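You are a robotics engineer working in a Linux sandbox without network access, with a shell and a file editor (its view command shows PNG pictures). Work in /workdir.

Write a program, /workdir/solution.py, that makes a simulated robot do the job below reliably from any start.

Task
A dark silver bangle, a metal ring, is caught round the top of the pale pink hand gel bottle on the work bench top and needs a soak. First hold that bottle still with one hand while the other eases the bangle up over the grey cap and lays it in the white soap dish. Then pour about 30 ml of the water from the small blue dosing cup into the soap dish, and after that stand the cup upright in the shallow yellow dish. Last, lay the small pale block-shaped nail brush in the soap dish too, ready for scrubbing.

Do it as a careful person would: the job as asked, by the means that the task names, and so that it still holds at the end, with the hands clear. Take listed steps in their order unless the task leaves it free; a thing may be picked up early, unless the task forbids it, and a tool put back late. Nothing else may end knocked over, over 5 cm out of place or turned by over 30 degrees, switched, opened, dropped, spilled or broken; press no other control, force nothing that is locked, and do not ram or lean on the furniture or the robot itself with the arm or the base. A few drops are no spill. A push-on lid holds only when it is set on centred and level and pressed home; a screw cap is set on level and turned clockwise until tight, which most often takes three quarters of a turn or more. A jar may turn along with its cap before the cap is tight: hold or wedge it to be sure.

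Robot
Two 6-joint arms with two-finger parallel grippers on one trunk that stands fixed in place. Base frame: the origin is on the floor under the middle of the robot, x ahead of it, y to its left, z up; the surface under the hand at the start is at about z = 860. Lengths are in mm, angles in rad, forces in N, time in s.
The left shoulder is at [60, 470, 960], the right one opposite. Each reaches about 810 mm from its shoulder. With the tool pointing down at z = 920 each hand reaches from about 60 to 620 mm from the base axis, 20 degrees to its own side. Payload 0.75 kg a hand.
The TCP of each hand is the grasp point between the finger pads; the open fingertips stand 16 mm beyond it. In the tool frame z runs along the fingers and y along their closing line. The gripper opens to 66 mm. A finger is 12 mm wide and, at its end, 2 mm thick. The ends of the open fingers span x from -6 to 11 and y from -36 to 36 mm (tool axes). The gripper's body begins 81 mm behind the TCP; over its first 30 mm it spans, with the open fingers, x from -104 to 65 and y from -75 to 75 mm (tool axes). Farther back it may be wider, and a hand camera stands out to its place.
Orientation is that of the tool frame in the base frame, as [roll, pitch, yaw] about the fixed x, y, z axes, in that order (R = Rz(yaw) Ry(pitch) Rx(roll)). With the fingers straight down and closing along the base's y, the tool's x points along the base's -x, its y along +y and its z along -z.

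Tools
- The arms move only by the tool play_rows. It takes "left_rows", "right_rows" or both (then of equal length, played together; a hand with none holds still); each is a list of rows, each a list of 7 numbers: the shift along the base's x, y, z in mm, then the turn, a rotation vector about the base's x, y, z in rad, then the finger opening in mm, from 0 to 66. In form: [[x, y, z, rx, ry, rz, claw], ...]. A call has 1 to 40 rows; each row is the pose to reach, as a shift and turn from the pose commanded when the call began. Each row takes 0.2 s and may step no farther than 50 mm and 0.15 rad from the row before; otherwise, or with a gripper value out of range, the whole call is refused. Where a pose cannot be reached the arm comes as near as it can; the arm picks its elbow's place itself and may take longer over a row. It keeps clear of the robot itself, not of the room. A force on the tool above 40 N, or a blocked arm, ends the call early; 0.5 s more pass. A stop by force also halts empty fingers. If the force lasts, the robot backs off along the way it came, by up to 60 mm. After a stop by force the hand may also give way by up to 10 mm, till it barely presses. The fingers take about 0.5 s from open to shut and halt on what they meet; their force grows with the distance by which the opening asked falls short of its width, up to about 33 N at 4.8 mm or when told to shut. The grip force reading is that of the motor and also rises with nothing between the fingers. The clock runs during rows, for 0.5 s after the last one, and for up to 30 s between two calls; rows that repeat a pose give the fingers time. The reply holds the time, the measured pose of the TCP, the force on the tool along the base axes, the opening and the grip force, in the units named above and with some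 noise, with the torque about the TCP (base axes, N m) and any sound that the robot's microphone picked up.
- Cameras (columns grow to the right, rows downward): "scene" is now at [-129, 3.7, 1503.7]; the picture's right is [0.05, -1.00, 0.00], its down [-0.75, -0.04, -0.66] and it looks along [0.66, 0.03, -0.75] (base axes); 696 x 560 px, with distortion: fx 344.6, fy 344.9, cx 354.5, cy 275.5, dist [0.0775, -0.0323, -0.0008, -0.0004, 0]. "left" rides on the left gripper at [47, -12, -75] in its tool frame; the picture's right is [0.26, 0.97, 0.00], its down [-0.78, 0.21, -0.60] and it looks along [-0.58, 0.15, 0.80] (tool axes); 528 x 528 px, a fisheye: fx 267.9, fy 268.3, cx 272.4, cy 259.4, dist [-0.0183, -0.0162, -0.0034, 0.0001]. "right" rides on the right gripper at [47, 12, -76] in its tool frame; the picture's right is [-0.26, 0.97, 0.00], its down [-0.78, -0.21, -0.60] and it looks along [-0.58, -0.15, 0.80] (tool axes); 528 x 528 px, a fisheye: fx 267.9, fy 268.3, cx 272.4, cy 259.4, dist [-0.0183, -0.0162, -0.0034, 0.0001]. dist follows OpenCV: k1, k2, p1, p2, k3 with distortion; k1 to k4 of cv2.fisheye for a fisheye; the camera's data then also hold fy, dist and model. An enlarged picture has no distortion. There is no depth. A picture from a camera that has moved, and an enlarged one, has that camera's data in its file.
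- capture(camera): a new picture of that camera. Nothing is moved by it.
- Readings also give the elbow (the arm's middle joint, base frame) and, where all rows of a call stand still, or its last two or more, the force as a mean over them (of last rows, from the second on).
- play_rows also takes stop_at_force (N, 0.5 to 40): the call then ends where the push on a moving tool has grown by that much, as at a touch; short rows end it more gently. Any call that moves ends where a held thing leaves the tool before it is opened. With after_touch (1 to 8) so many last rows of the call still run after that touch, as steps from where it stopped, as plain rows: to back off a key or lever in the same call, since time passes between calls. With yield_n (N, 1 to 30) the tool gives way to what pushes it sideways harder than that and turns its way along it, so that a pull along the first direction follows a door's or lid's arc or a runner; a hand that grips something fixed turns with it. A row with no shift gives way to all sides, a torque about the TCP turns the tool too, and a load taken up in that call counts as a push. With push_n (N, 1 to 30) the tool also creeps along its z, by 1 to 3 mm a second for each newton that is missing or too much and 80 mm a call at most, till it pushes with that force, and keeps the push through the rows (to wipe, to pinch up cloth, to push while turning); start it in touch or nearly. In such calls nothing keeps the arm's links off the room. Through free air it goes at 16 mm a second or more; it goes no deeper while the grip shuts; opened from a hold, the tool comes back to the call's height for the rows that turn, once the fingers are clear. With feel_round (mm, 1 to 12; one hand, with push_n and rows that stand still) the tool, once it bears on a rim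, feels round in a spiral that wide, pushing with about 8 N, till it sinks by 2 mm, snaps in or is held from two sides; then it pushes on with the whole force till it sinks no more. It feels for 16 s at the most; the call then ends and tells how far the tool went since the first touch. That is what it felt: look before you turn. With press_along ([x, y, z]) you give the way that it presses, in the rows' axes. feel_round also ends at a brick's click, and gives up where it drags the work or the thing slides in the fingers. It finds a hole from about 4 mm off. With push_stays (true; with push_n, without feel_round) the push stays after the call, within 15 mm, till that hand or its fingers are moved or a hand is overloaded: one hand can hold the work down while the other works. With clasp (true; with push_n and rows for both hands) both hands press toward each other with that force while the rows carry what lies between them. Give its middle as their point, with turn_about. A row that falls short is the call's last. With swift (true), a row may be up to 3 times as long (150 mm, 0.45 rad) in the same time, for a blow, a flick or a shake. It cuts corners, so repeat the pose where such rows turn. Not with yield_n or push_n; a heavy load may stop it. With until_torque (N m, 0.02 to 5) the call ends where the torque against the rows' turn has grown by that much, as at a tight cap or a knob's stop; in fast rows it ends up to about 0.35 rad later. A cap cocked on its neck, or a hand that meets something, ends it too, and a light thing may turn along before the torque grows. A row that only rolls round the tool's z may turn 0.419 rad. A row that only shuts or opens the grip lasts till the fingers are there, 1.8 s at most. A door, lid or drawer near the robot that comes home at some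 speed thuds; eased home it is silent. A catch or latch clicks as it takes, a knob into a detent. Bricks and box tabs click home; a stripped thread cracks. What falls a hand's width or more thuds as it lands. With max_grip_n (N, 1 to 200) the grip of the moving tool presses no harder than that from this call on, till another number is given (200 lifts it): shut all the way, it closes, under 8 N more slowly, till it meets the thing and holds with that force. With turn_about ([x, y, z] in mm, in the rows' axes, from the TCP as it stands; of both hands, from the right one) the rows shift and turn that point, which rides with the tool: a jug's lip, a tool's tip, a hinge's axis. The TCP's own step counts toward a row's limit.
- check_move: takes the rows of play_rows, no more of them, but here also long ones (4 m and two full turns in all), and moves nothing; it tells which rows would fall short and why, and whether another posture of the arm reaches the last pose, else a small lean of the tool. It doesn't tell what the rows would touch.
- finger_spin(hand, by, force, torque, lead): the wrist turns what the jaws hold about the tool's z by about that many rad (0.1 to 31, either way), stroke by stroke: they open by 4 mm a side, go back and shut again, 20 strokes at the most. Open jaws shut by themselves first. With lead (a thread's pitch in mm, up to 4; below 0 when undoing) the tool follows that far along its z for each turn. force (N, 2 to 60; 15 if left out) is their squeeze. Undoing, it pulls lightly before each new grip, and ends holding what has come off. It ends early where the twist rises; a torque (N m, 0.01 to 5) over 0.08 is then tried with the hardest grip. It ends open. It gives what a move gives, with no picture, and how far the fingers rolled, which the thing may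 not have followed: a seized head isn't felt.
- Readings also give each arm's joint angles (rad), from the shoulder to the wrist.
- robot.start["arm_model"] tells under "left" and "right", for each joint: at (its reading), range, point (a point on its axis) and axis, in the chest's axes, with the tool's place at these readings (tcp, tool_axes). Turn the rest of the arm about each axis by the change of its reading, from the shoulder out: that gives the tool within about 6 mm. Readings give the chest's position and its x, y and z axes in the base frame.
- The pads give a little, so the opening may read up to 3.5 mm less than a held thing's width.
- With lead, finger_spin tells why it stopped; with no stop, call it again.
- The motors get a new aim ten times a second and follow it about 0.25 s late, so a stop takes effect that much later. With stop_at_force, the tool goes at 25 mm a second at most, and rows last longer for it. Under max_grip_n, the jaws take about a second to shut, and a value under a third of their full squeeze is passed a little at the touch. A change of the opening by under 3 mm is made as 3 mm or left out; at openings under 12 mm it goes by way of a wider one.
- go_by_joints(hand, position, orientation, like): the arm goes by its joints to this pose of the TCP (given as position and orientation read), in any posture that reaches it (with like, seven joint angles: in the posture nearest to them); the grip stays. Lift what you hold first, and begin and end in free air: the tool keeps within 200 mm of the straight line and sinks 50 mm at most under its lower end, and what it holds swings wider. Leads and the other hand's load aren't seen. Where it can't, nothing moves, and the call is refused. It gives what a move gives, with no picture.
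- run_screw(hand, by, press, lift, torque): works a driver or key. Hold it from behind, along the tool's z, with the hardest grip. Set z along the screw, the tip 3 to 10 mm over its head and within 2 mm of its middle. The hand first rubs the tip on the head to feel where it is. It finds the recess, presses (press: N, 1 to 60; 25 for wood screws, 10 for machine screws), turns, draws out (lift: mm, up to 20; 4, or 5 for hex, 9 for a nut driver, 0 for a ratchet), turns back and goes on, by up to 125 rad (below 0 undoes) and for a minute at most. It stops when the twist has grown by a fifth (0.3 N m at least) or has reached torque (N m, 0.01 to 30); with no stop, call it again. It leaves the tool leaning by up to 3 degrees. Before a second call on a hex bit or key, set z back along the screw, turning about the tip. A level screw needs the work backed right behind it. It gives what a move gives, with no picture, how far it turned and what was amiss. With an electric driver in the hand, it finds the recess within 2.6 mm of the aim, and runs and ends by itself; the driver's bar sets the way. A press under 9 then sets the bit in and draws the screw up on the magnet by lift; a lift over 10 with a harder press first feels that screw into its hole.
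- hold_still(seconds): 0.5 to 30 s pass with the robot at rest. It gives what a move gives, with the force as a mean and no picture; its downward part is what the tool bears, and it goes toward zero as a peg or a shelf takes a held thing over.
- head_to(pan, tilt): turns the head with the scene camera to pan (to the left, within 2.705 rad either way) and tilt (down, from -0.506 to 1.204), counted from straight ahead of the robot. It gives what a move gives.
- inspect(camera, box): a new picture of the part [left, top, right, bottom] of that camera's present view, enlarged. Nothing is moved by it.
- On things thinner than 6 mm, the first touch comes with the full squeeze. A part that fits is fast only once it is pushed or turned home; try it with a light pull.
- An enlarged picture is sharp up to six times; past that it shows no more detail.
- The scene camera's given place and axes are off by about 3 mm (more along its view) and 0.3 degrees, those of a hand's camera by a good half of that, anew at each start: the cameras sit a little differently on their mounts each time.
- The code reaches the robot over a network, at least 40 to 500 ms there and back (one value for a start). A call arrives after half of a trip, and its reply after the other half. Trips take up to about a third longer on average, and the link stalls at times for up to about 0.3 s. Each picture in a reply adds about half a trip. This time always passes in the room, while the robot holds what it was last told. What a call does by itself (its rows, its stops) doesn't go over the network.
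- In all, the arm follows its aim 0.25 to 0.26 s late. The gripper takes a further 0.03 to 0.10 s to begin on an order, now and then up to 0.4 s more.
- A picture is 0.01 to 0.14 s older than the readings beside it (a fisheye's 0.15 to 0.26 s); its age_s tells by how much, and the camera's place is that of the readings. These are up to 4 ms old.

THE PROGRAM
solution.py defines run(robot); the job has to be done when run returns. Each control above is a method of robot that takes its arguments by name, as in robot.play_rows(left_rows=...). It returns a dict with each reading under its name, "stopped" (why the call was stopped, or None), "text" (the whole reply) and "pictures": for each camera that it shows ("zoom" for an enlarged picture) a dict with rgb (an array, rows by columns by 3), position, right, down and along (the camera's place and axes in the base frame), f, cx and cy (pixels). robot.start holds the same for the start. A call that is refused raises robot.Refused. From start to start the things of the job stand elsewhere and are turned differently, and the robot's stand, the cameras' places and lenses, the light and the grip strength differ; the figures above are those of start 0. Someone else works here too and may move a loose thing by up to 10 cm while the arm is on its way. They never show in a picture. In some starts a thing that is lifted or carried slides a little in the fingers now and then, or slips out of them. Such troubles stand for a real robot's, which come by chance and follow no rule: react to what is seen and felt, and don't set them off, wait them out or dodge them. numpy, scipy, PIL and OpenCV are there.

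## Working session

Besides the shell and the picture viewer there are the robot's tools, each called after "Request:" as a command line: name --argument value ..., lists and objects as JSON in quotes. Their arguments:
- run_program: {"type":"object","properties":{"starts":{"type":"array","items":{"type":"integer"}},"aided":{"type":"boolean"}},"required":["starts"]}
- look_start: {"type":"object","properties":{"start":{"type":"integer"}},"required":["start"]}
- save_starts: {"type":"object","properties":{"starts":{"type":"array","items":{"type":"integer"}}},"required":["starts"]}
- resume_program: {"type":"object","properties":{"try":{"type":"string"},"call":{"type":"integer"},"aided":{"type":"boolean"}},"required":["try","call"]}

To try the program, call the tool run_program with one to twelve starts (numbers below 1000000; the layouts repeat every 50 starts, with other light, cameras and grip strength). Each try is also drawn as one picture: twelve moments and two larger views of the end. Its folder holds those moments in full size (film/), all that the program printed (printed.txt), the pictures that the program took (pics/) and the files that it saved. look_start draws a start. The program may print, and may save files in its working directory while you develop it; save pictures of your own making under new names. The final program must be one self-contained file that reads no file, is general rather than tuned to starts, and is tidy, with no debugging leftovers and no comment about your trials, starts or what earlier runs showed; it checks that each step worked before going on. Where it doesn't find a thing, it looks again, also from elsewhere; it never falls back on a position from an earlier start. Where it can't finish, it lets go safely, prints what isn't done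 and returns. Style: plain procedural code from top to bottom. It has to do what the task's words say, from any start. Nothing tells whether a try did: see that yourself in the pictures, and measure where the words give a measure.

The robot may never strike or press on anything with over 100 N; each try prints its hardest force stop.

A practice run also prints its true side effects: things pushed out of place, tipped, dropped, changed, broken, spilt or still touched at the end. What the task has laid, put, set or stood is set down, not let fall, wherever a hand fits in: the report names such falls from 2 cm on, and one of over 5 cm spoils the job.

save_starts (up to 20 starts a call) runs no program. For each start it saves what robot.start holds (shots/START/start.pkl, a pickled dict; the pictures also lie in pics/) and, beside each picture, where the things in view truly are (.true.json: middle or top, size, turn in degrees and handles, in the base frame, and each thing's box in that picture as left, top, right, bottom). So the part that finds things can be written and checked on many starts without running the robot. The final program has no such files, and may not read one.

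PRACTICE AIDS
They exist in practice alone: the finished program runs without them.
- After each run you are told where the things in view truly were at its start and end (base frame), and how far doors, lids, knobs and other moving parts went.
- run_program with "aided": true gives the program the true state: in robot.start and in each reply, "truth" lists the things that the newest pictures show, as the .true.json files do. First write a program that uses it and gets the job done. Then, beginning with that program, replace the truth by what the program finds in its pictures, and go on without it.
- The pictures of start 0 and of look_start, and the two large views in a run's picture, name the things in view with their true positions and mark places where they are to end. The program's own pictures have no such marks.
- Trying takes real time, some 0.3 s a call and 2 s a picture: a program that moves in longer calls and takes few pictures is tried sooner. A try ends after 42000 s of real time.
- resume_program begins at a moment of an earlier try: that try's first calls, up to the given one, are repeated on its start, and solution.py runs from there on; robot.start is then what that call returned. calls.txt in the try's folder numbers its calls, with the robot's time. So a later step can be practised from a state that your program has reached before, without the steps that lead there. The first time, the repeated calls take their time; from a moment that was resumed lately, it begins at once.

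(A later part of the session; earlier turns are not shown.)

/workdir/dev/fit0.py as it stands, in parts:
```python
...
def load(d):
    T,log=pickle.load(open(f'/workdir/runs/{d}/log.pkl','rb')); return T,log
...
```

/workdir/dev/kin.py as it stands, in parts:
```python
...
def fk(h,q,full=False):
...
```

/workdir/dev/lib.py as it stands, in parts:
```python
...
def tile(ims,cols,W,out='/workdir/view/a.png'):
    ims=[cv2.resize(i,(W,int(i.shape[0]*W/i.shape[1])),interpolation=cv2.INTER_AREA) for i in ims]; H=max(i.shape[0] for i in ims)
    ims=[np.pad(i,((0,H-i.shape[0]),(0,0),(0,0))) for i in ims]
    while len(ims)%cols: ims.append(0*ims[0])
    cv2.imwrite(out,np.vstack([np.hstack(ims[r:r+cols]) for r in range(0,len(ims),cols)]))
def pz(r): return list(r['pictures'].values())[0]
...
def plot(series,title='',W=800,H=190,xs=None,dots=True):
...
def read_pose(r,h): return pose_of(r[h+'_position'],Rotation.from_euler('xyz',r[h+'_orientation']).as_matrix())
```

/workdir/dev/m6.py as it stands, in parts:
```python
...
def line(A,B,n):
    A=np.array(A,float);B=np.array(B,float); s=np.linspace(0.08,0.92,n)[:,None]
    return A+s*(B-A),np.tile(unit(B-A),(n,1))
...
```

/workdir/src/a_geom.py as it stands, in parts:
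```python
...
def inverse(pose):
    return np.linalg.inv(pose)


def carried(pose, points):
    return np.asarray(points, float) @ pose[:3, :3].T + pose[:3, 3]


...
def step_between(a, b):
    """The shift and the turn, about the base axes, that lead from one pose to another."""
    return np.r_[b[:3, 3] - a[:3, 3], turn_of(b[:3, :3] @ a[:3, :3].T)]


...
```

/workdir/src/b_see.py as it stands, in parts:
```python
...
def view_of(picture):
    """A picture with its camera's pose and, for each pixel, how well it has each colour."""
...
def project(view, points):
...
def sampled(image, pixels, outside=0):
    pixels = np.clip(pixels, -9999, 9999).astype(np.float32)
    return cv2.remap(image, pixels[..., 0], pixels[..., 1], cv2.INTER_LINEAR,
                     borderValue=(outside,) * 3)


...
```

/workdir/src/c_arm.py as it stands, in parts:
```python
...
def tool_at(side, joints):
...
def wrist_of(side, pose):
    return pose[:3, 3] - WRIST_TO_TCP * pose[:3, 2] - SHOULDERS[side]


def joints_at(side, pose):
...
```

Request:
run_program --starts '[3,6]'

```text
start 3: the program ran to its end; ended at 181 s after 120 calls; force stops 0; side effects: none; picture: runs/009_start3/film.png
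truly, at the start (base frame, mm): hand gel bottle middle [490.0, -150.0, 926.0], turned 90.0 degrees; silver bangle middle [490.0, -150.0, 955.0], turned 90.0 degrees; soap dish top [490.0, 20.0, 865.0], turned 90.0 degrees; dosing cup middle [520.0, 252.0, 888.0], turned 25.0 degrees; soap dish middle [490.0, 20.0, 883.0], turned 90.0 degrees; coin dish top [377.0, 95.0, 863.0], turned -71.0 degrees; nail brush middle [392.0, -164.0, 866.0], turned 80.0 degrees; hand gel bottle cap middle [490.0, -150.0, 988.0], turned 90.0 degrees; coin dish middle [377.0, 95.0, 870.0], turned -71.0 degrees; rechargeable battery middle [600.0, -170.0, 885.0], turned 90.0 degrees; rechargeable battery middle [600.0, -270.0, 885.0], turned 90.0 degrees; rechargeable battery middle [620.0, -120.0, 885.0], turned 90.0 degrees; rechargeable battery middle [620.0, -220.0, 885.0], turned 90.0 degrees; rechargeable battery middle [620.0, -320.0, 885.0], turned 90.0 degrees; measuring jug middle [650.0, 100.0, 932.0], turned -170.0 degrees; folded glasses middle [610.0, 290.0, 881.0], turned -98.0 degrees
truly, at the end (base frame, mm): hand gel bottle middle [490.0, -150.0, 926.0], turned 90.0 degrees; silver bangle middle [490.0, -150.0, 955.0], turned 90.0 degrees; soap dish top [490.0, 20.0, 865.0], turned 90.0 degrees; dosing cup middle [520.0, 252.0, 888.0], turned 25.0 degrees; soap dish middle [490.0, 20.0, 883.0], turned 90.0 degrees; coin dish top [377.0, 95.0, 863.0], turned -71.0 degrees; nail brush middle [392.0, -164.0, 866.0], turned 80.0 degrees; hand gel bottle cap middle [490.0, -150.0, 988.0], turned 90.0 degrees; coin dish middle [377.0, 95.0, 870.0], turned -71.0 degrees; rechargeable battery middle [620.0, -120.0, 885.0], turned 90.0 degrees; measuring jug middle [650.0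, 100.0, 932.0], turned -170.0 degrees; rechargeable battery middle [620.0, -220.0, 885.0], turned 90.0 degrees; rechargeable battery middle [600.0, -270.0, 885.0], turned 90.0 degrees; folded glasses middle [610.0, 290.0, 881.0], turned -98.0 degrees
truly, parts that move: alarm test button slides from 0 (shut) to 3 (open) mm: -0 at the start, -0 to -0 on the way, -0 at the end; alarm battery cover turns from 0 (shut) to 165 (open) degrees: 165 at the start, 165 to 165 on the way, 165 at the end; ultrasonic start button slides from 0 (shut) to 3 (open) mm: -0 at the start, -0 to -0 on the way, -0 at the end; tester probe arm turns from 0 (shut) to 105 (open) degrees: 100 at the start, 100 to 100 on the way, 100 at the end
ringfar 14.7 2.6 2.5 11.4 | in 3.4 1.6 1.7 25.4 | in 22.1 4.0 9.9 18.3 | back 3.4 9.3 3.8 2.4 | up 27.3 22.6 23.2 23.0 | 
ring 3.1 9.7 1.6 0.9 | in 0.6 2.6 2.5 1.2 | in 2.5 1.4 1.0 2.5 | back 6.8 5.9 4.9 1.3 | up 10.5 1.8 2.8 1.2 | 
cup 2.3 1.6 0.8 3.2 | in 1.5 1.6 1.7 1.6 | in 0.3 0.7 1.0 1.4 | back 2.5 1.6 1.8 1.1 | up 1.7 2.4 6.0 5.3 | 
yel 1.7 1.4 1.8 2.0 | in 1.9 2.3 1.9 1.6 | in 2.5 0.6 0.8 1.7 | back 1.9 0.5 1.2 1.6 | up 2.9 2.0 2.4 2.0 | 
bottle 1.8 0.8 0.9 0.6 | in 1.2 1.5 1.4 2.3 | in 1.1 0.9 0.2 1.2 | back 1.1 1.6 1.0 2.2 | up 2.2 1.6 1.7 2.6 |

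start 6: the program ran to its end; ended at 199 s after 120 calls; force stops 0; side effects: none; picture: runs/009_start6/film.png
truly, at the start (base frame, mm): hand gel bottle middle [440.0, -200.0, 926.0], turned 90.0 degrees; silver bangle middle [440.0, -200.0, 955.0], turned 90.0 degrees; soap dish top [509.0, -83.0, 865.0], turned -1.0 degrees; dosing cup middle [457.0, 193.0, 888.0], turned -58.0 degrees; soap dish middle [509.0, -83.0, 883.0], turned -1.0 degrees; coin dish top [315.0, 93.0, 863.0], turned -53.0 degrees; nail brush middle [274.0, -38.0, 866.0], turned 60.0 degrees; hand gel bottle cap middle [440.0, -200.0, 988.0], turned 90.0 degrees; coin dish middle [315.0, 93.0, 870.0], turned -53.0 degrees; rechargeable battery middle [550.0, -220.0, 885.0], turned 90.0 degrees; rechargeable battery middle [570.0, -170.0, 885.0], turned 90.0 degrees; rechargeable battery middle [570.0, -270.0, 885.0], turned 90.0 degrees; rechargeable battery middle [550.0, -320.0, 885.0], turned 90.0 degrees; measuring jug middle [600.0, 50.0, 932.0], turned -170.0 degrees; rechargeable battery middle [570.0, -370.0, 885.0], turned 90.0 degrees; folded glasses middle [560.0, 240.0, 881.0], turned -98.0 degrees
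truly, at the end (base frame, mm): hand gel bottle middle [440.0, -200.0, 926.0], turned 90.0 degrees; silver bangle middle [440.0, -200.0, 955.0], turned 90.0 degrees; soap dish top [509.0, -83.0, 865.0], turned -1.0 degrees; dosing cup middle [457.0, 193.0, 888.0], turned -58.0 degrees; soap dish middle [509.0, -83.0, 883.0], turned -1.0 degrees; coin dish top [315.0, 93.0, 863.0], turned -53.0 degrees; nail brush middle [274.0, -38.0, 866.0], turned 60.0 degrees; hand gel bottle cap middle [440.0, -200.0, 988.0], turned 90.0 degrees; coin dish middle [315.0, 93.0, 870.0], turned -53.0 degrees; measuring jug middle [600.0, 50.0, 932.0], turned -170.0 degrees; rechargeable battery middle [570.0, -170.0, 885.0], turned 90.0 degrees; rechargeable battery middle [550.0, -220.0, 885.0], turned 90.0 degrees; rechargeable battery middle [570.0, -270.0, 885.0], turned 90.0 degrees; folded glasses middle [560.0, 240.0, 881.0], turned -98.0 degrees; rechargeable battery middle [550.0, -320.0, 885.0], turned 90.0 degrees; comb middle [660.0, -150.0, 862.0], turned -92.0 degrees
truly, parts that move: alarm test button slides from 0 (shut) to 3 (open) mm: -0 at the start, -0 to -0 on the way, -0 at the end; alarm battery cover turns from 0 (shut) to 165 (open) degrees: 165 at the start, 165 to 165 on the way, 165 at the end; tester probe arm turns from 0 (shut) to 105 (open) degrees: 100 at the start, 100 to 100 on the way, 100 at the end; ultrasonic start button slides from 0 (shut) to 3 (open) mm: -0 at the start, -0 to -0 on the way, -0 at the end
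ringfar 11.9 6.5 3.3 2.9 | in 14.6 8.7 16.0 9.2 | in 27.1 28.4 3.4 5.9 | back 1.9 5.3 4.2 4.5 | up 23.1 22.7 22.4 21.9 | 
ring 2.1 4.9 5.1 1.9 | in 1.9 1.5 1.8 1.0 | in 0.7 0.9 1.4 2.2 | back 5.5 5.6 5.7 0.7 | up 5.5 1.0 1.8 2.8 | 
cup 2.9 1.0 1.1 2.0 | in 2.3 2.2 2.4 1.3 | in 1.0 1.6 2.3 2.2 | back 1.4 1.6 1.4 1.8 | up 4.1 1.5 2.2 3.3 | 
yel 1.3 1.5 2.0 1.5 | in 1.5 1.9 1.8 1.4 | in 1.0 1.3 1.1 0.6 | back 2.0 1.6 0.9 1.0 | up 3.8 1.1 1.0 1.3 | 
bottle 2.1 1.7 1.3 1.4 | in 0.7 2.8 2.9 2.3 | in 2.4 2.3 2.1 1.3 | back 1.8 1.3 2.2 1.5 | up 3.3 1.4 1.4 2.9 |
```

```bash
cd /workdir; ls -la --time-style=full-iso runs/009_start3 runs/009_start6 runs/008_start0 runs/007_start1 runs/007_start13 | grep -v '^total' | cut -c30-; ls -la --time-style=full-iso solution.py; head -5 runs/009_start3/calls.txt; tail -3 runs/009_start3/calls.txt
```

```text
 4096 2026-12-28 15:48:19.212660638 +0000 .
 4096 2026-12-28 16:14:06.264725891 +0000 ..
  828 1970-01-01 00:00:00.000000000 +0000 calls.txt
 4096 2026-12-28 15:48:19.204660638 +0000 film
90036 1970-01-01 00:00:00.000000000 +0000 film.png
41075 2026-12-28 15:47:52.204659499 +0000 log.pkl
 4096 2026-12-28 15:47:52.187685413 +0000 pics
 2152 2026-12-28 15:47:49.375794992 +0000 printed.txt
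20717 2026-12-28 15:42:37.254329116 +0000 solution.py


 4096 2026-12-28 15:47:54.624659601 +0000 .
 4096 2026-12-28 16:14:06.264725891 +0000 ..
  828 1970-01-01 00:00:00.000000000 +0000 calls.txt
 4096 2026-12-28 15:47:54.616659601 +0000 film
92113 1970-01-01 00:00:00.000000000 +0000 film.png
40541 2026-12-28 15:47:29.604658546 +0000 log.pkl
 4096 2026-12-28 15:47:29.587634508 +0000 pics
 2158 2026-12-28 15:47:27.029757489 +0000 printed.txt
20717 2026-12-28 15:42:36.562477531 +0000 solution.py


4096 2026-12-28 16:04:15.912700990 +0000 .
4096 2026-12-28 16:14:06.264725891 +0000 ..
2041 1970-01-01 00:00:00.000000000 +0000 calls.txt
4096 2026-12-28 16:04:15.900700990 +0000 film
1331 1970-01-01 00:00:00.000000000 +0000 film.png
7497 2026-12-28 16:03:45.681288865 +0000 log.pkl
4096 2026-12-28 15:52:10.778696742 +0000 pics
 878 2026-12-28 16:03:45.681288865 +0000 printed.txt
4841 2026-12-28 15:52:10.190229981 +0000 solution.py


4096 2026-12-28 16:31:36.584770191 +0000 .
4096 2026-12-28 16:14:06.264725891 +0000 ..
2452 1970-01-01 00:00:00.000000000 +0000 calls.txt
4096 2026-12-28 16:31:36.536770189 +0000 film
2923 1970-01-01 00:00:00.000000000 +0000 film.png
9905 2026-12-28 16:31:05.344768874 +0000 log.pkl
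4096 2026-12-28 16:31:05.330947313 +0000 pics
 563 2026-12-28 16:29:37.655901383 +0000 printed.txt
3429 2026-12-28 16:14:06.083929391 +0000 solution.py


4096 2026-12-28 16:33:33.420775119 +0000 .
4096 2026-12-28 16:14:06.264725891 +0000 ..
2462 1970-01-01 00:00:00.000000000 +0000 calls.txt
4096 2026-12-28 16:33:33.404775119 +0000 film
0438 1970-01-01 00:00:00.000000000 +0000 film.png
9905 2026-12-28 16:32:58.472773645 +0000 log.pkl
4096 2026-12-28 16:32:58.456683926 +0000 pics
 562 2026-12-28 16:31:19.998653844 +0000 printed.txt
3429 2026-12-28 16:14:06.270641414 +0000 solution.py
-rw-r--r-- 1 agent agent 23429 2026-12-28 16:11:34.521743655 +0000 solution.py
1 4.4 s play_rows
2 8.2 s play_rows
3 9.4 s head_to
4 9.4 s capture
5 14.7 s play_rows
118 179.5 s play_rows
119 180.5 s play_rows
120 180.6 s inspect
```

```bash
cd /workdir && cat > dev/ctl.py <<'EOF'
import sys; sys.path.insert(0,'dev')
from lib import *
for k in (3,6):
    log,pics=pickle.load(open(f'runs/009_start{k}/log.pkl','rb'))
    for tag,side,i,q0,qg,q1,s0,s1,e in log[:40] if k==3 else log[20:40]:
        f=lambda a:' '.join('%4.0f'%x for x in 1000*a)
        print(tag.ljust(7),i,'want',f(qg-q0),'| ds',f(s1-s0),'| miss',f(q1-qg),'| e',e[:3].round(0),'q4 %.2f'%qg[2])
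EOF
python dev/ctl.py
```

```text
ringfar 0 want    9 -233  469  -38 -249   22 | ds    6  -28   16   -4    0    4 | miss    1   17    1    5    9   -6 | e [ -0.  -1. -15.] q4 0.77
ringfar 1 want   -1  -17   -1   -5   -9    6 | ds   -6    0  -10    0    0    0 | miss    1    6  -15  -11    6    7 | e [ 1. -1.  2.] q4 0.77
ringfar 2 want   -1   -6   15   11   -6   -7 | ds    0    0   10    4    0   -4 | miss   -1   -8   22   -1  -14    2 | e [-0.  1. -2.] q4 0.77
ringfar 3 want    1    8  -22    1   14   -2 | ds    6   28  -16    0    7    0 | miss    1   -9  -13   11   10   -9 | e [-2. -0. 11.] q4 0.77
in      0 want   -1  275 -456   -9  193    6 | ds   -6    0    0   -4    0    4 | miss   -2  -46   90    1  -49   -4 | e [-0.  3.  1.] q4 0.30
in      1 want    2   46  -90   -1   49    4 | ds    6    0    0    0    0    0 | miss    3    0    0   -5   -2    2 | e [-2. -0. -0.] q4 0.30
in      2 want   -3   -0   -0    5    2   -2 | ds   -6   -1    0    4    0   -4 | miss   -2   -4   10    1   -7   -4 | e [ 1.  1. -0.] q4 0.30
in      3 want    2    4  -10   -1    7    4 | ds    6   -1    0   -4    0    4 | miss    3   17   32    2  -13    6 | e [ -1.  -2. -25.] q4 0.30
in      0 want   -2   -0  -32   -2   -3   -5 | ds   -6  -26    0    0   -7   -4 | miss    2   -6   60    4  -14    3 | e [ -4.   2. -22.] q4 0.30
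in      1 want   -2    6  -60   -4   14   -3 | ds    0    0    0    0    0    0 | miss    2   -7    8   -2   -0    3 | e [-3.  2.  1.] q4 0.30
in      2 want   -2    7   -8    2    0   -3 | ds    0   28    0    4    0    0 | miss    3  -14    0   -5    5    7 | e [-4.  3.  8.] q4 0.30
in      3 want   -3   14    0    5   -5   -7 | ds    0    0    0    0    0    0 | miss    0    2   45    2  -30   -0 | e [ -1.   0. -18.] q4 0.30
back    0 want   -0   -4  -45   -2   32    0 | ds    0  -28    0   -4    7    4 | miss   -1   -5    0    3    5   -1 | e [-1.  2.  2.] q4 0.30
back    1 want    1    5    0   -3   -5    1 | ds    6   28    0    0   -7    0 | miss    4  -12    0   -6   -1    1 | e [-3.  1.  9.] q4 0.30
back    2 want   -4   12    0    6    1   -1 | ds   -6    0    0    4    7   -4 | miss   -2   -8    7   -2    3    1 | e [-0.  3.  2.] q4 0.30
back    3 want    2    8   -7    2   -3   -1 | ds    6    0    0    0   -7    0 | miss    2   -1    0    2   -4    0 | e [-2.  0.  1.] q4 0.30
up      0 want   -2  -79    0   -2   85   -1 | ds   -6  -28    0   -4    7    0 | miss   -4   16    0    5   -3   -8 | e [ -8.  16. -20.] q4 0.30
up      1 want    4  -16    0   -5    3    8 | ds    6    0    0    0    0    4 | miss    1   -6    0    4    5   -0 | e [-13.  18.  -5.] q4 0.30
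up      2 want   -1    6    0   -4   -5    0 | ds   -6   28    0    0   -7    0 | miss   -0    7    0   -5   -7    7 | e [-10.  17. -13.] q4 0.30
up      3 want    0   -7    0    5    7   -7 | ds    1  -28    0    4    7   -4 | miss   -1  -13    0    3    6   -4 | e [-12.  20.  -0.] q4 0.30
ring    0 want    8 -147  289  -78 -143  100 | ds    0    0    0    0    0    0 | miss   -3   -9   10    6   -0   -5 | e [-0.  3.  1.] q4 1.30
ring    1 want    3    9  -10   -6    0    5 | ds    0   28  -16    0    2    0 | miss    3   -9   -9   -9    2   11 | e [-1. -0. 10.] q4 1.30
ring    2 want   -3    9    9    9   -2  -11 | ds   -6    0   16    4   -2   -4 | miss   -1   -2    5   -7   -0    6 | e [ 0.  1. -1.] q4 1.30
ring    3 want    1    2   -5    7    0   -6 | ds    4    0  -16    0    1    0 | miss   -2   -1   -1    9   -2  -12 | e [0. 0. 1.] q4 1.30
in      0 want   -9  113 -139   24   24  -27 | ds   -4    0    0    0    6    0 | miss   -2    2   -3    8    1   -4 | e [ 1. -0. -0.] q4 1.16
in      1 want    2   -2    3   -8   -1    4 | ds    6  -14   16   -4   -7    4 | miss    3    1    1    0    1   -3 | e [-2. -1. -2.] q4 1.16
in      2 want   -3   -1   -1   -0   -1    3 | ds   -6  -11   -7    0    0    0 | miss   -3    2    0   -4   -1    6 | e [ 2.  1. -1.] q4 1.16
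in      3 want    3   -2   -0    4    1   -6 | ds    6   -3   -1    4    4   -4 | miss    2    2    0   -6   -5    3 | e [-0. -1. -0.] q4 1.16
in      0 want   -4   20   -6   -0  -12    4 | ds   -6   28   -7   -1   -4    4 | miss   -2   -6    5    8   -4   -9 | e [-0.  1.  2.] q4 1.16
in      1 want    2    6   -5   -8    4    9 | ds    6    0    0   -3    7    0 | miss    2    1    1   -7    2    6 | e [-1. -0. -1.] q4 1.16
in      2 want   -2   -1   -1    7   -2   -6 | ds   -6   -4    0    4   -7   -4 | miss   -2    1   -4    6    1    0 | e [1. 0. 1.] q4 1.16
in      3 want    2   -1    4   -6   -1   -0 | ds    6   -7   16   -4    0    0 | miss    3    2    1   -3   -2   -2 | e [-1. -1. -2.] q4 1.16
back    0 want   -2   -9    7    1    1    3 | ds   -6  -17    0    4    7    4 | miss   -3    9   -1    2    6    1 | e [ 2.  1. -6.] q4 1.17
back    1 want    3   -9    1   -2   -6   -1 | ds    6    0    0   -4   -7   -4 | miss    1    7    2    4    2  -11 | e [-1. -1. -6.] q4 1.17
back    2 want   -1   -7   -2   -4   -2   11 | ds   -6    0  -14    0    0    4 | miss   -0    1  -10  -11   -2   11 | e [ 2. -1.  4.] q4 1.17
back    3 want    0   -1   10   11    2  -11 | ds    3    0   14    4    7   -4 | miss   -0   -1    2    9    2   -5 | e [-1.  0. -1.] q4 1.17
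up      0 want   -0    7 -193   71  175  -89 | ds   -3   28  -16    0    0    0 | miss   -0   -2  -22    1    9    1 | e [ 0.  0. 10.] q4 0.98
up      1 want    0    2   22   -1   -9   -1 | ds    2    0   16   -4   -7    0 | miss   -1    0    6    2   -8   -5 | e [ 0. -0. -2.] q4 0.98
up      2 want    1   -0   -6   -2    8    5 | ds    4   -4  -16    0    7    4 | miss    1    0    8   -0   -6   -5 | e [-1. -1. -3.] q4 0.98
up      3 want   -1   -0   -8    0    6    5 | ds   -6   -0    0    3    0    0 | miss    1    1   -5   -7    8   11 | e [0. 1. 1.] q4 0.98
ring    0 want   10 -147  272  -89 -129  105 | ds    0    0    0    0    0    0 | miss    1   -7    9    0   -3    1 | e [-1.  1.  1.] q4 1.30
ring    1 want   -1    7   -9   -0    3   -1 | ds   -4   28  -16    0    7   -4 | miss    2   -8    2   -6   -2    2 | e [-1.  0.  5.] q4 1.30
ring    2 want   -2    8   -2    6    2   -2 | ds   -2    0    0    4    0    0 | miss   -4   -3   -9    6   11   -4 | e [2. 2. 4.] q4 1.30
ring    3 want    4    3    9   -6  -11    4 | ds    6    0   16   -4   -7    4 | miss    1    2    1    1    1    2 | e [-1. -0. -2.] q4 1.30
in      0 want  -12  110 -140   33   21  -42 | ds   -6    0  -16    4    7   -4 | miss   -1   -2    9   11  -10   -6 | e [-1. -0. -2.] q4 1.16
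in      1 want    1    2   -9  -11   10    6 | ds    6    0    0   -4    0    4 | miss    2   -3    4   -3   -3   -2 | e [-1. -0.  1.] q4 1.16
in      2 want   -2    3   -4    3    3    2 | ds   -6    0    0    4    0    0 | miss   -3    2   -7   10    8   -9 | e [2. 1. 0.] q4 1.16
in      3 want    3   -2    7  -10   -8    9 | ds    6  -16   16   -4   -7    0 | miss    3    2   -1  -15    1   14 | e [-1. -1. -0.] q4 1.16
in      0 want   -6   20   -4    9  -17   -7 | ds   -6   16  -16    4    0   -4 | miss   -1    1   -2    1    0   -8 | e [ 0. -0.  1.] q4 1.16
in      1 want    1   -1    2   -1   -0    8 | ds    5   -6   16   -4    0    4 | miss   -0    0    1    7   -7   -6 | e [-0. -1. -0.] q4 1.16
in      2 want    0   -0   -1   -7    7    6 | ds    1   -4  -12    0    7    0 | miss    2    0   -3   -8   14   11 | e [-0.  1. -1.] q4 1.16
in      3 want   -2   -0    3    8  -14  -11 | ds   -6   -3   12    4   -7   -4 | miss   -2    0    9   -0  -13    1 | e [ 0. -0. -2.] q4 1.16
back    0 want    2   -7   -0   -1   12    1 | ds    6  -16   -4   -4    7    4 | miss    2    7    2   -2    1    1 | e [-1. -1. -5.] q4 1.17
back    1 want   -2   -7   -2    2   -1   -1 | ds   -6    0  -12    4   -6   -4 | miss   -1    6  -23   13    9  -12 | e [ 1. -2.  5.] q4 1.17
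back    2 want    1   -6   23  -13   -9   12 | ds    6    0   16   -4   -1    4 | miss    0    2   12   -8   -6   12 | e [-0.  1. -6.] q4 1.17
back    3 want   -0   -2  -12    8    6  -12 | ds   -1    0  -16    4    7   -4 | miss    2    0   -3   -7    7    2 | e [-0.  0.  1.] q4 1.17
up      0 want   -2    7 -188   86  171  -97 | ds   -5   28    0    0    0    0 | miss   -4   -6   -3    6   -1   -4 | e [1. 1. 5.] q4 0.98
up      1 want    4    6    3   -6    1    4 | ds    6    0   16   -4    0    4 | miss    1   -0   -2   -6    2    6 | e [-0.  0.  1.] q4 0.98
up      2 want   -1    0    2    6   -2   -6 | ds   -6    0    0    4   -7   -4 | miss   -2    1    4   11  -11  -12 | e [-0. -1. -1.] q4 0.98
up      3 want    2   -1   -4  -11   11   12 | ds    6   -9  -16   -4    7    4 | miss    2    2  -13   -1   12    3 | e [-0. -0.  3.] q4 0.98
```

```bash
cd /workdir
cat > dev/noise.py <<'EOF'
import sys; sys.path.insert(0,'dev')
from lib import *
M,log=pickle.load(open('runs/008_start0/log.pkl','rb'))
SG={'left':np.ones(6),'right':np.array([-1,1,1,-1,1,-1.])}
for h in('left','right'):
    D=np.array([step_between(tool_at(h,np.array(r[h+'_joint angles'])[[0,1,3,4,5,6]]*SG[h]),read_pose(r,h)) for t,a,r in log])
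    D[:,3:]*=1000; print(h,'pose-FK mean',D.mean(0),'sd',D.std(0))
    for t,a,r in log[1:6]+log[-11:-5]:
        print('  ',t,r[h+'_position'],r[h+'_orientation'],r[h+'_joint angles'],r[h+'_contact_force'],r[h+'_wrist_torque'])
import kin
# motor torque from force reading against offset
ims=[]
for h in('left','right'):
    O=[];Tq=[]
    for tag,aim,r in log[5:]:
        q=np.array(r[h+'_joint angles']); p,R,pts,axs=kin.fk(h,q,True)
        J=np.vstack([np.cross(axs,p-pts).T/1000,axs.T])
        O.append((joints_at(h,aim[h])*SG[h]-q[kin.J])*1000); Tq.append(-J.T@np.r_[r[h+'_contact_force'],r[h+'_wrist_torque']])
    O,Tq=np.array(O),np.array(Tq)
    for j in range(6):
        k=np.polyfit(O[:,j],Tq[:,j],1); print(h,j,'kp %.0f'%(k[0]*1000),'zero at %.1f'%(-k[1]/k[0]),'offset range',np.percentile(O[:,j],[3,97]),'torque range',np.percentile(Tq[:,j],[3,97]),'res %.2f'%np.std(np.polyval(k,O[:,j])-Tq[:,j]))
        ims.append(plot([Tq[:,j]],f'{h} {j}',W=500,H=300,xs=[O[:,j]]))
tile(ims,4,480)
EOF
python dev/noise.py
```

```text
left pose-FK mean [-0.24  0.42  0.26 -0.05  0.09  1.2 ] sd [0.32 0.23 0.43 1.01 0.89 0.81]
   to [399.7, -54.5, 1075.9] [-2.143, 0.007, -2.456] [1.038, 0.358, 0.0, 1.333, -0.291, 0.475, 1.909] [-8.2, 14.9, -3.2] [0.37, 0.28, 0.15]
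   still [400.4, -56.6, 1075.6] [-2.14, 0.011, -2.455] [1.04, 0.365, 0.0, 1.326, -0.302, 0.473, 1.916] [-8.1, 14.0, -1.2] [0.28, 0.22, 0.15]
   still [400.3, -57.2, 1076.0] [-2.138, 0.011, -2.456] [1.04, 0.365, 0.0, 1.325, -0.302, 0.473, 1.916] [-4.9, 10.9, -0.5] [0.23, 0.2, 0.1]
   still [400.2, -58.5, 1076.3] [-2.136, 0.01, -2.458] [1.042, 0.368, 0.0, 1.321, -0.304, 0.471, 1.916] [-2.9, 5.3, 0.5] [0.09, 0.13, 0.03]
   z [399.9, -58.3, 1075.7] [-2.14, 0.011, -2.457] [1.042, 0.368, 0.0, 1.319, -0.3, 0.475, 1.915] [-7.9, 12.2, -4.6] [-0.27, -0.22, -0.07]
   lat [398.6, -61.2, 1074.2] [-2.138, 0.01, -2.457] [1.047, 0.375, 0.0, 1.314, -0.309, 0.475, 1.925] [3.6, -7.8, 5.0] [0.32, 0.09, 0.12]
   still [399.2, -60.7, 1073.5] [-2.14, 0.01, -2.457] [1.045, 0.375, 0.0, 1.316, -0.307, 0.473, 1.923] [2.2, -4.5, 2.5] [0.28, 0.11, 0.12]
   same [399.3, -60.7, 1073.3] [-2.14, 0.01, -2.457] [1.045, 0.375, 0.0, 1.316, -0.307, 0.473, 1.923] [1.5, -3.8, 4.2] [0.27, 0.12, 0.12]
   same [399.3, -60.6, 1073.2] [-2.141, 0.011, -2.457] [1.045, 0.375, 0.0, 1.318, -0.307, 0.473, 1.923] [1.5, -4.4, 2.7] [0.27, 0.09, 0.09]
   same [399.3, -60.6, 1073.0] [-2.141, 0.011, -2.457] [1.045, 0.375, 0.0, 1.318, -0.307, 0.473, 1.923] [0.0, -3.8, 2.0] [0.2, 0.06, 0.05]
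   tiny [399.4, -60.5, 1072.7] [-2.141, 0.011, -2.457] [1.045, 0.375, 0.0, 1.318, -0.307, 0.473, 1.923] [0.6, -3.4, 2.4] [0.23, 0.05, 0.12]
right pose-FK mean [-0.38 -0.15  0.13  1.12  0.63 -0.43] sd [0.22 0.23 0.33 0.85 1.1  1.03]
   to [417.3, -335.2, 1064.2] [3.095, 1.112, -1.922] [-0.119, -0.101, 0.0, 2.056, 1.192, 1.251, -1.827] [-9.0, 0.6, -0.8] [-0.22, -0.05, -0.26]
   still [417.8, -334.7, 1064.1] [3.101, 1.117, -1.911] [-0.119, -0.098, 0.0, 2.054, 1.197, 1.253, -1.836] [-10.1, 1.9, -0.7] [-0.26, -0.07, -0.24]
   still [418.2, -334.3, 1064.5] [3.103, 1.117, -1.907] [-0.117, -0.098, 0.0, 2.053, 1.197, 1.255, -1.836] [-6.3, 0.9, 0.0] [-0.19, -0.05, -0.17]
   still [418.5, -334.0, 1064.5] [3.105, 1.119, -1.904] [-0.117, -0.096, 0.0, 2.051, 1.197, 1.255, -1.838] [-3.9, 0.1, 1.2] [-0.13, -0.03, -0.08]
   z [418.5, -333.6, 1064.7] [3.093, 1.119, -1.916] [-0.115, -0.096, 0.0, 2.051, 1.197, 1.257, -1.833] [-7.8, 0.6, -2.5] [-0.05, -0.03, -0.09]
   lat [415.8, -332.8, 1062.4] [3.098, 1.117, -1.906] [-0.115, -0.099, 0.0, 2.061, 1.197, 1.255, -1.841] [-13.6, -1.0, -3.1] [-0.01, 0.1, 0.31]
   still [417.1, -332.1, 1063.1] [3.105, 1.119, -1.9] [-0.112, -0.098, 0.0, 2.056, 1.199, 1.253, -1.841] [-11.6, -0.5, -1.4] [-0.01, 0.06, 0.3]
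   same [417.3, -332.0, 1063.3] [3.107, 1.119, -1.899] [-0.112, -0.098, 0.0, 2.056, 1.199, 1.253, -1.841] [-10.3, -0.9, -1.2] [-0.03, 0.06, 0.3]
   same [417.4, -332.0, 1063.4] [3.107, 1.119, -1.899] [-0.112, -0.096, 0.0, 2.056, 1.199, 1.253, -1.841] [-9.1, -0.1, -1.0] [-0.07, 0.05, 0.23]
   same [417.6, -332.0, 1063.6] [3.108, 1.119, -1.897] [-0.112, -0.096, 0.0, 2.054, 1.199, 1.253, -1.841] [-9.1, 0.0, -0.5] [-0.05, 0.06, 0.24]
   tiny [417.7, -332.0, 1063.8] [3.108, 1.119, -1.897] [-0.112, -0.096, 0.0, 2.054, 1.199, 1.253, -1.841] [-7.3, -1.0, 0.8] [0.0, 0.02, 0.17]
left 0 kp 173 zero at -7.5 offset range [-11.23  -3.  ] torque range [-1.16  1.78] res 0.63
left 1 kp 35 zero at -8.1 offset range [-40.4    5.46] torque range [-2.77  3.06] res 1.60
left 2 kp 436 zero at -5.3 offset range [-19.21   5.12] torque range [-5.09  4.5 ] res 1.31
left 3 kp -3 zero at 35.8 offset range [38.43 53.11] torque range [-0.2   0.16] res 0.11
left 4 kp -324 zero at -5.2 offset range [-10.89   2.78] torque range [-2.77  2.71] res 1.04
left 5 kp -9 zero at -44.6 offset range [-52.78 -34.74] torque range [-0.11  0.09] res 0.05
right 0 kp 113 zero at 10.2 offset range [ 4.76 15.21] torque range [-2.91  3.26] res 1.92
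right 1 kp 81 zero at -7.7 offset range [-31.9    3.73] torque range [-2.76  1.95] res 0.70
right 2 kp 357 zero at 18.4 offset range [ 4.82 28.91] torque range [-3.99  3.53] res 0.79
right 3 kp -119 zero at 13.5 offset range [ 5.89 16.8 ] torque range [-1.37  1.72] res 1.12
right 4 kp -8 zero at -28.2 offset range [-40.85 -30.14] torque range [-2.72  3.14] res 1.92
right 5 kp 11 zero at -19.1 offset range [-24.25 -13.59] torque range [-0.09  0.09] res 0.05
```

View /workdir/view/a.png

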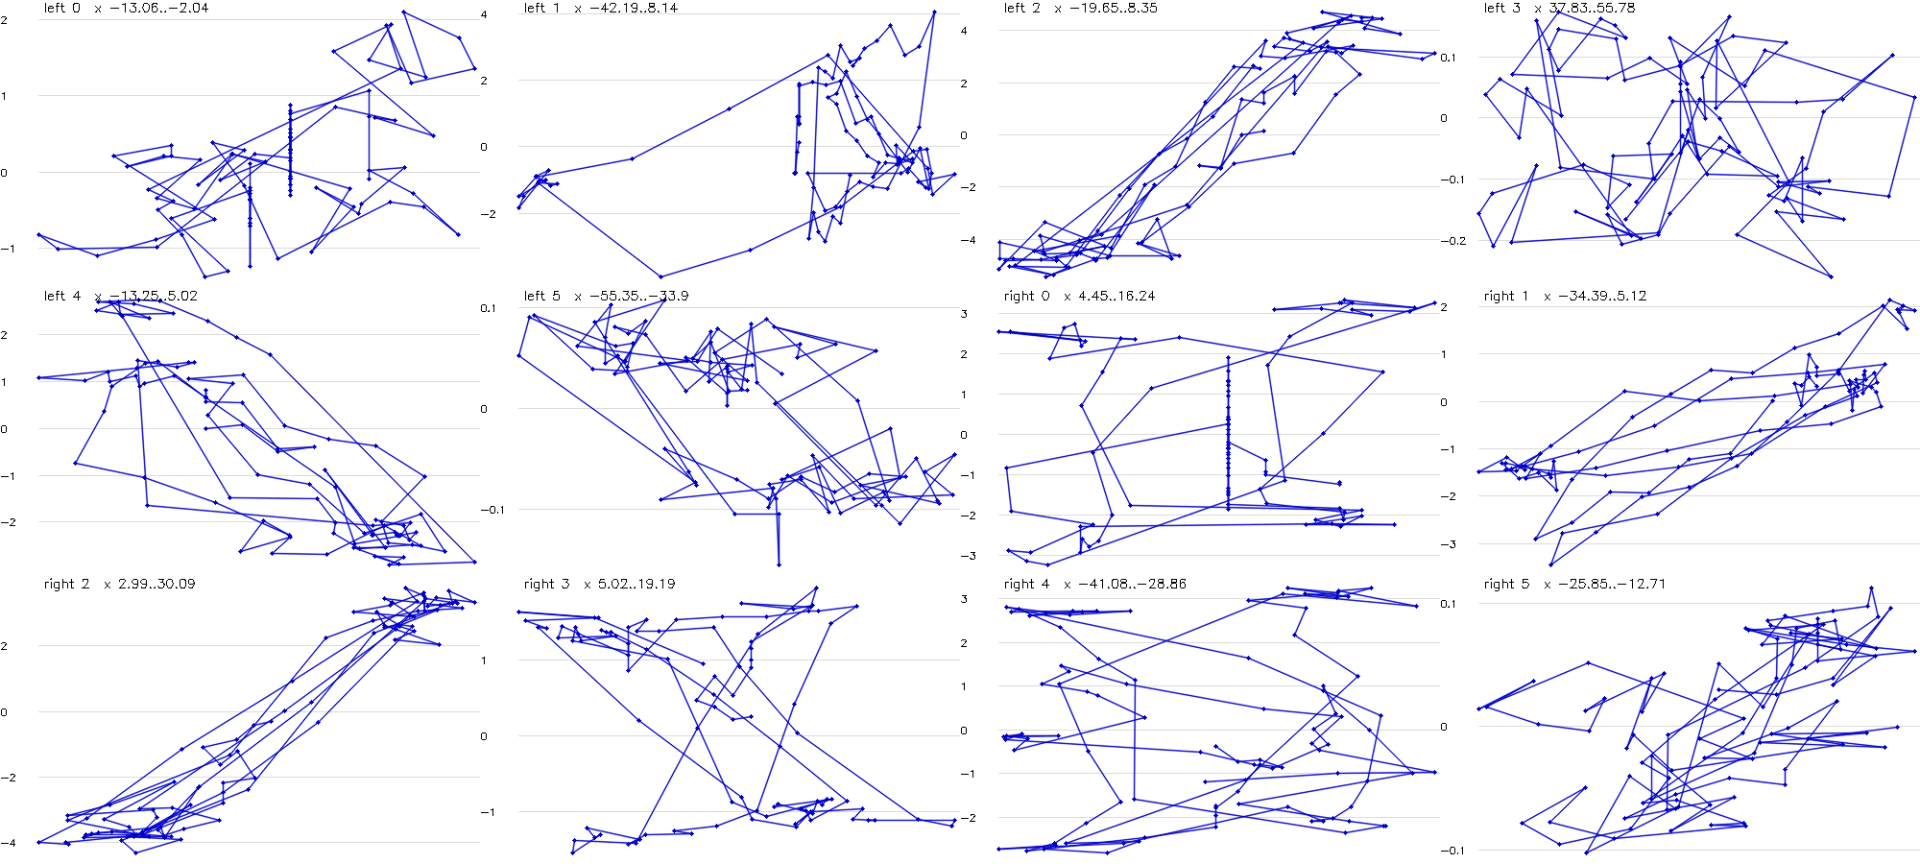

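```bash
cd /workdir && cat > dev/band.py <<'EOF'
import sys; sys.path.insert(0,'dev')
from lib import *
chains=[]
for k in (3,6):
    log,pics=pickle.load(open(f'runs/009_start{k}/log.pkl','rb'))
    for c in range(1,5):
        L=log[20*c:20*c+20]; chains.append((k,L[0][0],np.array([l[4]-l[3]+l[7]-l[6] for l in L]),np.array([l[5]-l[3] for l in L]),L[5][4],L[0][1]))
M,log=pickle.load(open('runs/008_start0/log.pkl','rb'))
for h in('left','right'):
    C=np.array([joints_at(h,a[h]) for t,a,r in log[4:]]); Q=np.array([joints_at(h,read_pose(r,h)) for t,a,r in log[4:]])
    chains.append((0,h,np.diff(C,axis=0),np.diff(Q,axis=0),Q[0],h))
def sim(u,y,b,relax):
    s=np.sign(u[0])*b/2; res=[]
    for ui,yi in zip(u[1:],y[1:]):
        t=s+ui; s2=np.clip(t,-b/2,b/2)*(1-relax); res.append((yi-(t-s2))/(1+abs(ui)/0.05)); s=np.clip(t-yi,-b/2,b/2)*.3+.7*s2
    return np.sqrt(np.mean(np.square(res)))
for k,tag,U,Y,q,h in chains:
    o=[]
    for j in range(6):
        e,b,r=min((sim(U[:,j],Y[:,j],b/1000,r),b,r) for b in range(0,60) for r in (0,))
        o.append('%2d (%.1f)'%(b,e*1000))
    w=wrist_of(h,tool_at(h,q))
    print(k,tag.ljust(7),*o,' reach %.0f'%np.hypot(*w[:2]),q.round(2))
EOF
python dev/band.py
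```

```text
3 ring     5 (1.1) 43 (1.4) 15 (3.5)  4 (5.4)  6 (3.2)  7 (6.2)  reach 491 [ 1.08  0.48  1.16 -0.32  0.51 -1.2 ]
3 cup      5 (1.8) 31 (1.1) 14 (2.9)  4 (6.7)  7 (4.0)  6 (6.9)  reach 314 [ 0.5  -0.1   2.01  0.62  0.52 -0.83]
3 yel      4 (2.7) 28 (1.2) 14 (2.3)  2 (5.1)  7 (3.2)  1 (5.5)  reach 266 [ 1.21 -0.23  2.21 -0.9   0.66  1.3 ]
3 bottle   5 (1.4) 28 (1.5) 15 (2.9)  2 (2.4)  6 (3.8)  4 (3.6)  reach 330 [-0.21 -0.04  1.97 -1.26  0.95  1.71]
6 ring     5 (1.0) 39 (1.7) 12 (5.0)  0 (5.3)  5 (5.6)  1 (5.7)  reach 491 [ 1.08  0.48  1.16 -0.32  0.51 -1.2 ]
6 cup      5 (2.9) 28 (1.9) 16 (2.9)  2 (6.9)  5 (4.4)  0 (7.7)  reach 314 [ 0.5  -0.1   2.01  0.62  0.52 -0.83]
6 yel      6 (2.0) 28 (1.9) 14 (2.5)  4 (5.4)  5 (2.6)  1 (6.2)  reach 266 [ 1.21 -0.23  2.21 -0.9   0.66  1.3 ]
6 bottle   3 (2.2) 31 (1.5) 15 (2.8)  2 (3.8)  8 (2.9)  0 (3.0)  reach 330 [-0.21 -0.04  1.97 -1.26  0.95  1.71]
0 left     5 (0.7) 39 (1.7) 15 (1.9)  5 (2.6)  8 (1.6)  6 (2.9)  reach 461 [ 1.04  0.37  1.32 -0.3   0.47  1.92]
0 right    8 (1.1) 33 (1.5) 18 (1.9)  6 (1.1)  7 (1.6)  5 (1.6)  reach 309 [ 0.12 -0.1   2.05 -1.2   1.26  1.84]
```

```bash
cd /workdir && cat > dev/body.py <<'EOF'
import sys; sys.path.insert(0,'dev')
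from lib import *
log,pics=pickle.load(open('runs/009_start3/log.pkl','rb'))
ims=[]
for (tag,p,tool),ax in zip(pics[1:],(None,0,1)):
    v=view_of(p['zoom']); im=(255*(v['rgb'][:,:,::-1]/255.)**0.55).astype(np.uint8); im=cv2.resize(im,None,fx=1.4,fy=1.4)
    e=carried(inverse(tool),v['pose'][:3,3]); print(e)
    ax=0 if abs(e[1])>abs(e[0]) else 1
    P=lambda a,z:tuple((project(v,carried(tool,[a*(ax==0),a*(ax==1),z]))[0]*1.4).astype(int).tolist())
    for a in range(-100,101,25): cv2.line(im,P(a,25),P(a,-250),(0,0,255) if a==0 else (0,200,200),1); cv2.putText(im,'xy'[ax]+str(a),P(a,40),0,.4,(0,0,255))
    for z in range(-250,26,25): cv2.line(im,P(-100,z),P(100,z),(0,200,200),1); cv2.putText(im,str(z),P(110,z),0,.4,(0,0,255))
    ims.append(im)
tile(ims[1:],2,974)
EOF
python dev/body.py
```

```text
[-368.75  458.39  -93.03]
[-586.19  -30.21  -77.2 ]
[ -27.14  586.64 -103.51]
```

View /workdir/view/a.png

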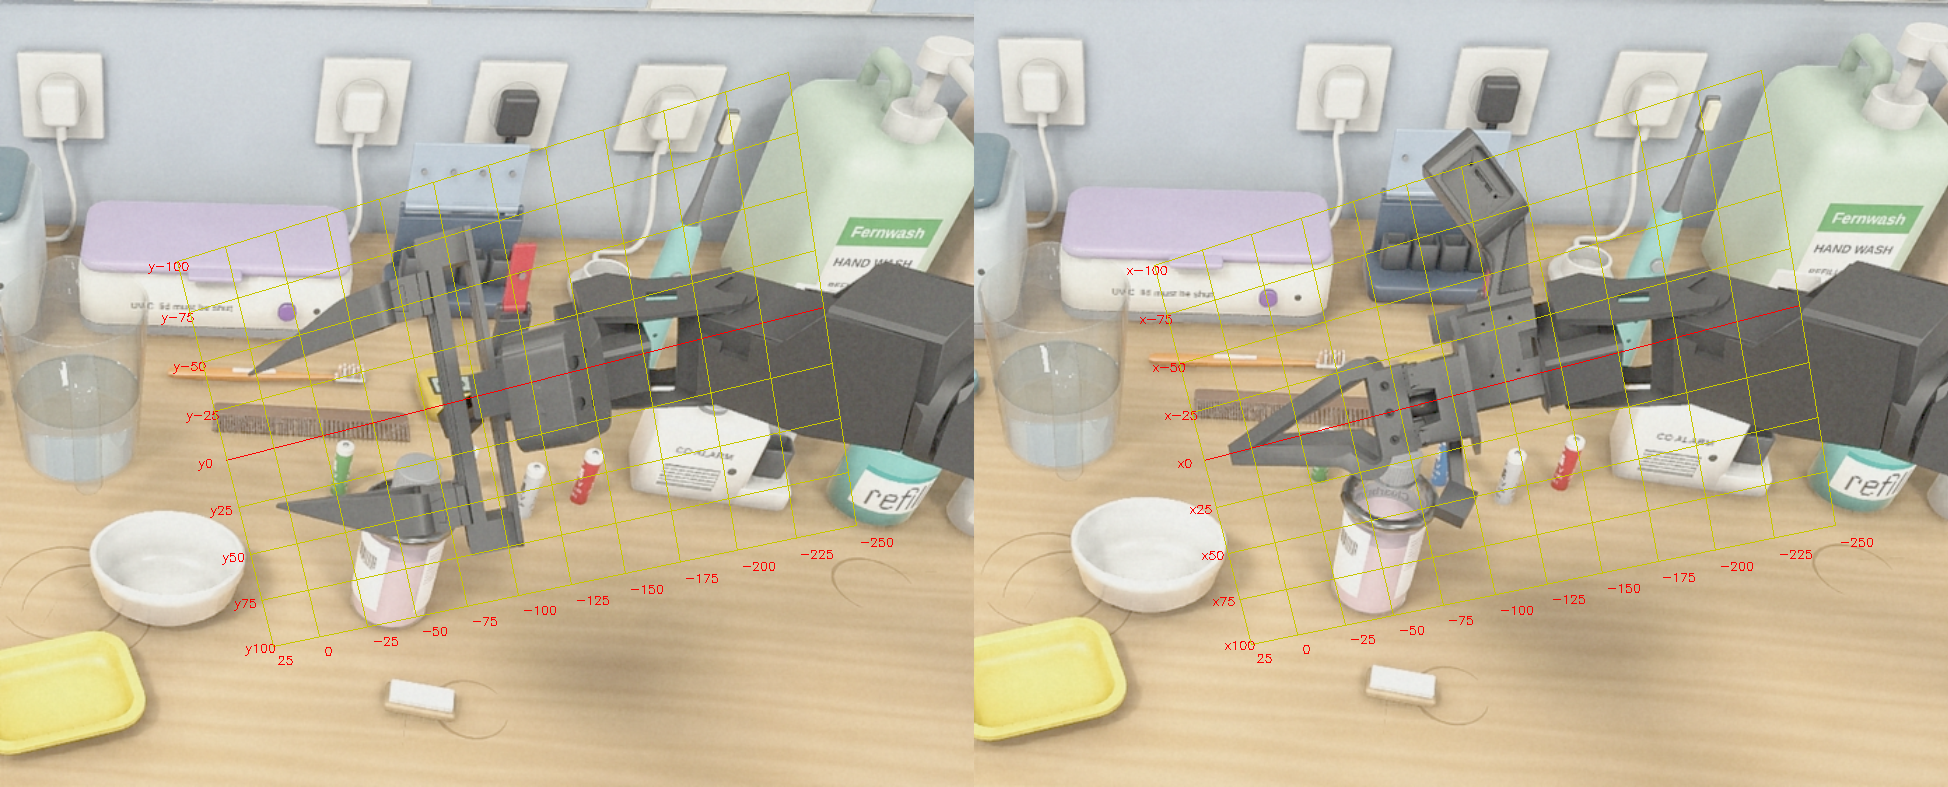

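```bash
cd /workdir
cat > dev/clut.py <<'EOF'
import sys; sys.path.insert(0,'dev')
from lib import *
ims=[];z=[]
for k in (1,2,11,13):
    st,T,log=pickle.load(open(f'runs/007_start{k}/log.pkl','rb'))
    v=view_of(pz(log[0][3]))
    red,green,blue=cv2.split(np.log(v['smooth']+6)); warm,gold=red-green,green-blue
    xs=np.arange(150,760,2.);ys=np.arange(-460,520,2.); g=np.stack([*np.meshgrid(xs,ys),np.full((len(ys),len(xs)),860.)],-1)
    px=project(v,g.reshape(-1,3)).reshape(len(ys),len(xs),2)
    W,G=sampled(warm,px),sampled(gold,px); d=np.hypot(W-np.median(W),G-np.median(G))
    top=sampled(v['rgb'],px)[:,:,::-1].copy(); m=np.clip(d/0.2*255,0,255).astype(np.uint8)
    a=np.hstack([top,cv2.cvtColor(m,cv2.COLOR_GRAY2BGR)]); ims.append(np.vstack([np.rot90(x[::-1],1) for x in (top,cv2.cvtColor(m,cv2.COLOR_GRAY2BGR))]))
    zz=pz(log[3][3])['rgb'][140:420,200:500,::-1]; z.append(cv2.resize(zz,(490,457),interpolation=cv2.INTER_CUBIC))
cv2.imwrite('view/a.png',np.vstack([np.hstack(ims),np.hstack(z)]))
EOF
python dev/clut.py
```

```text
(no output)
```

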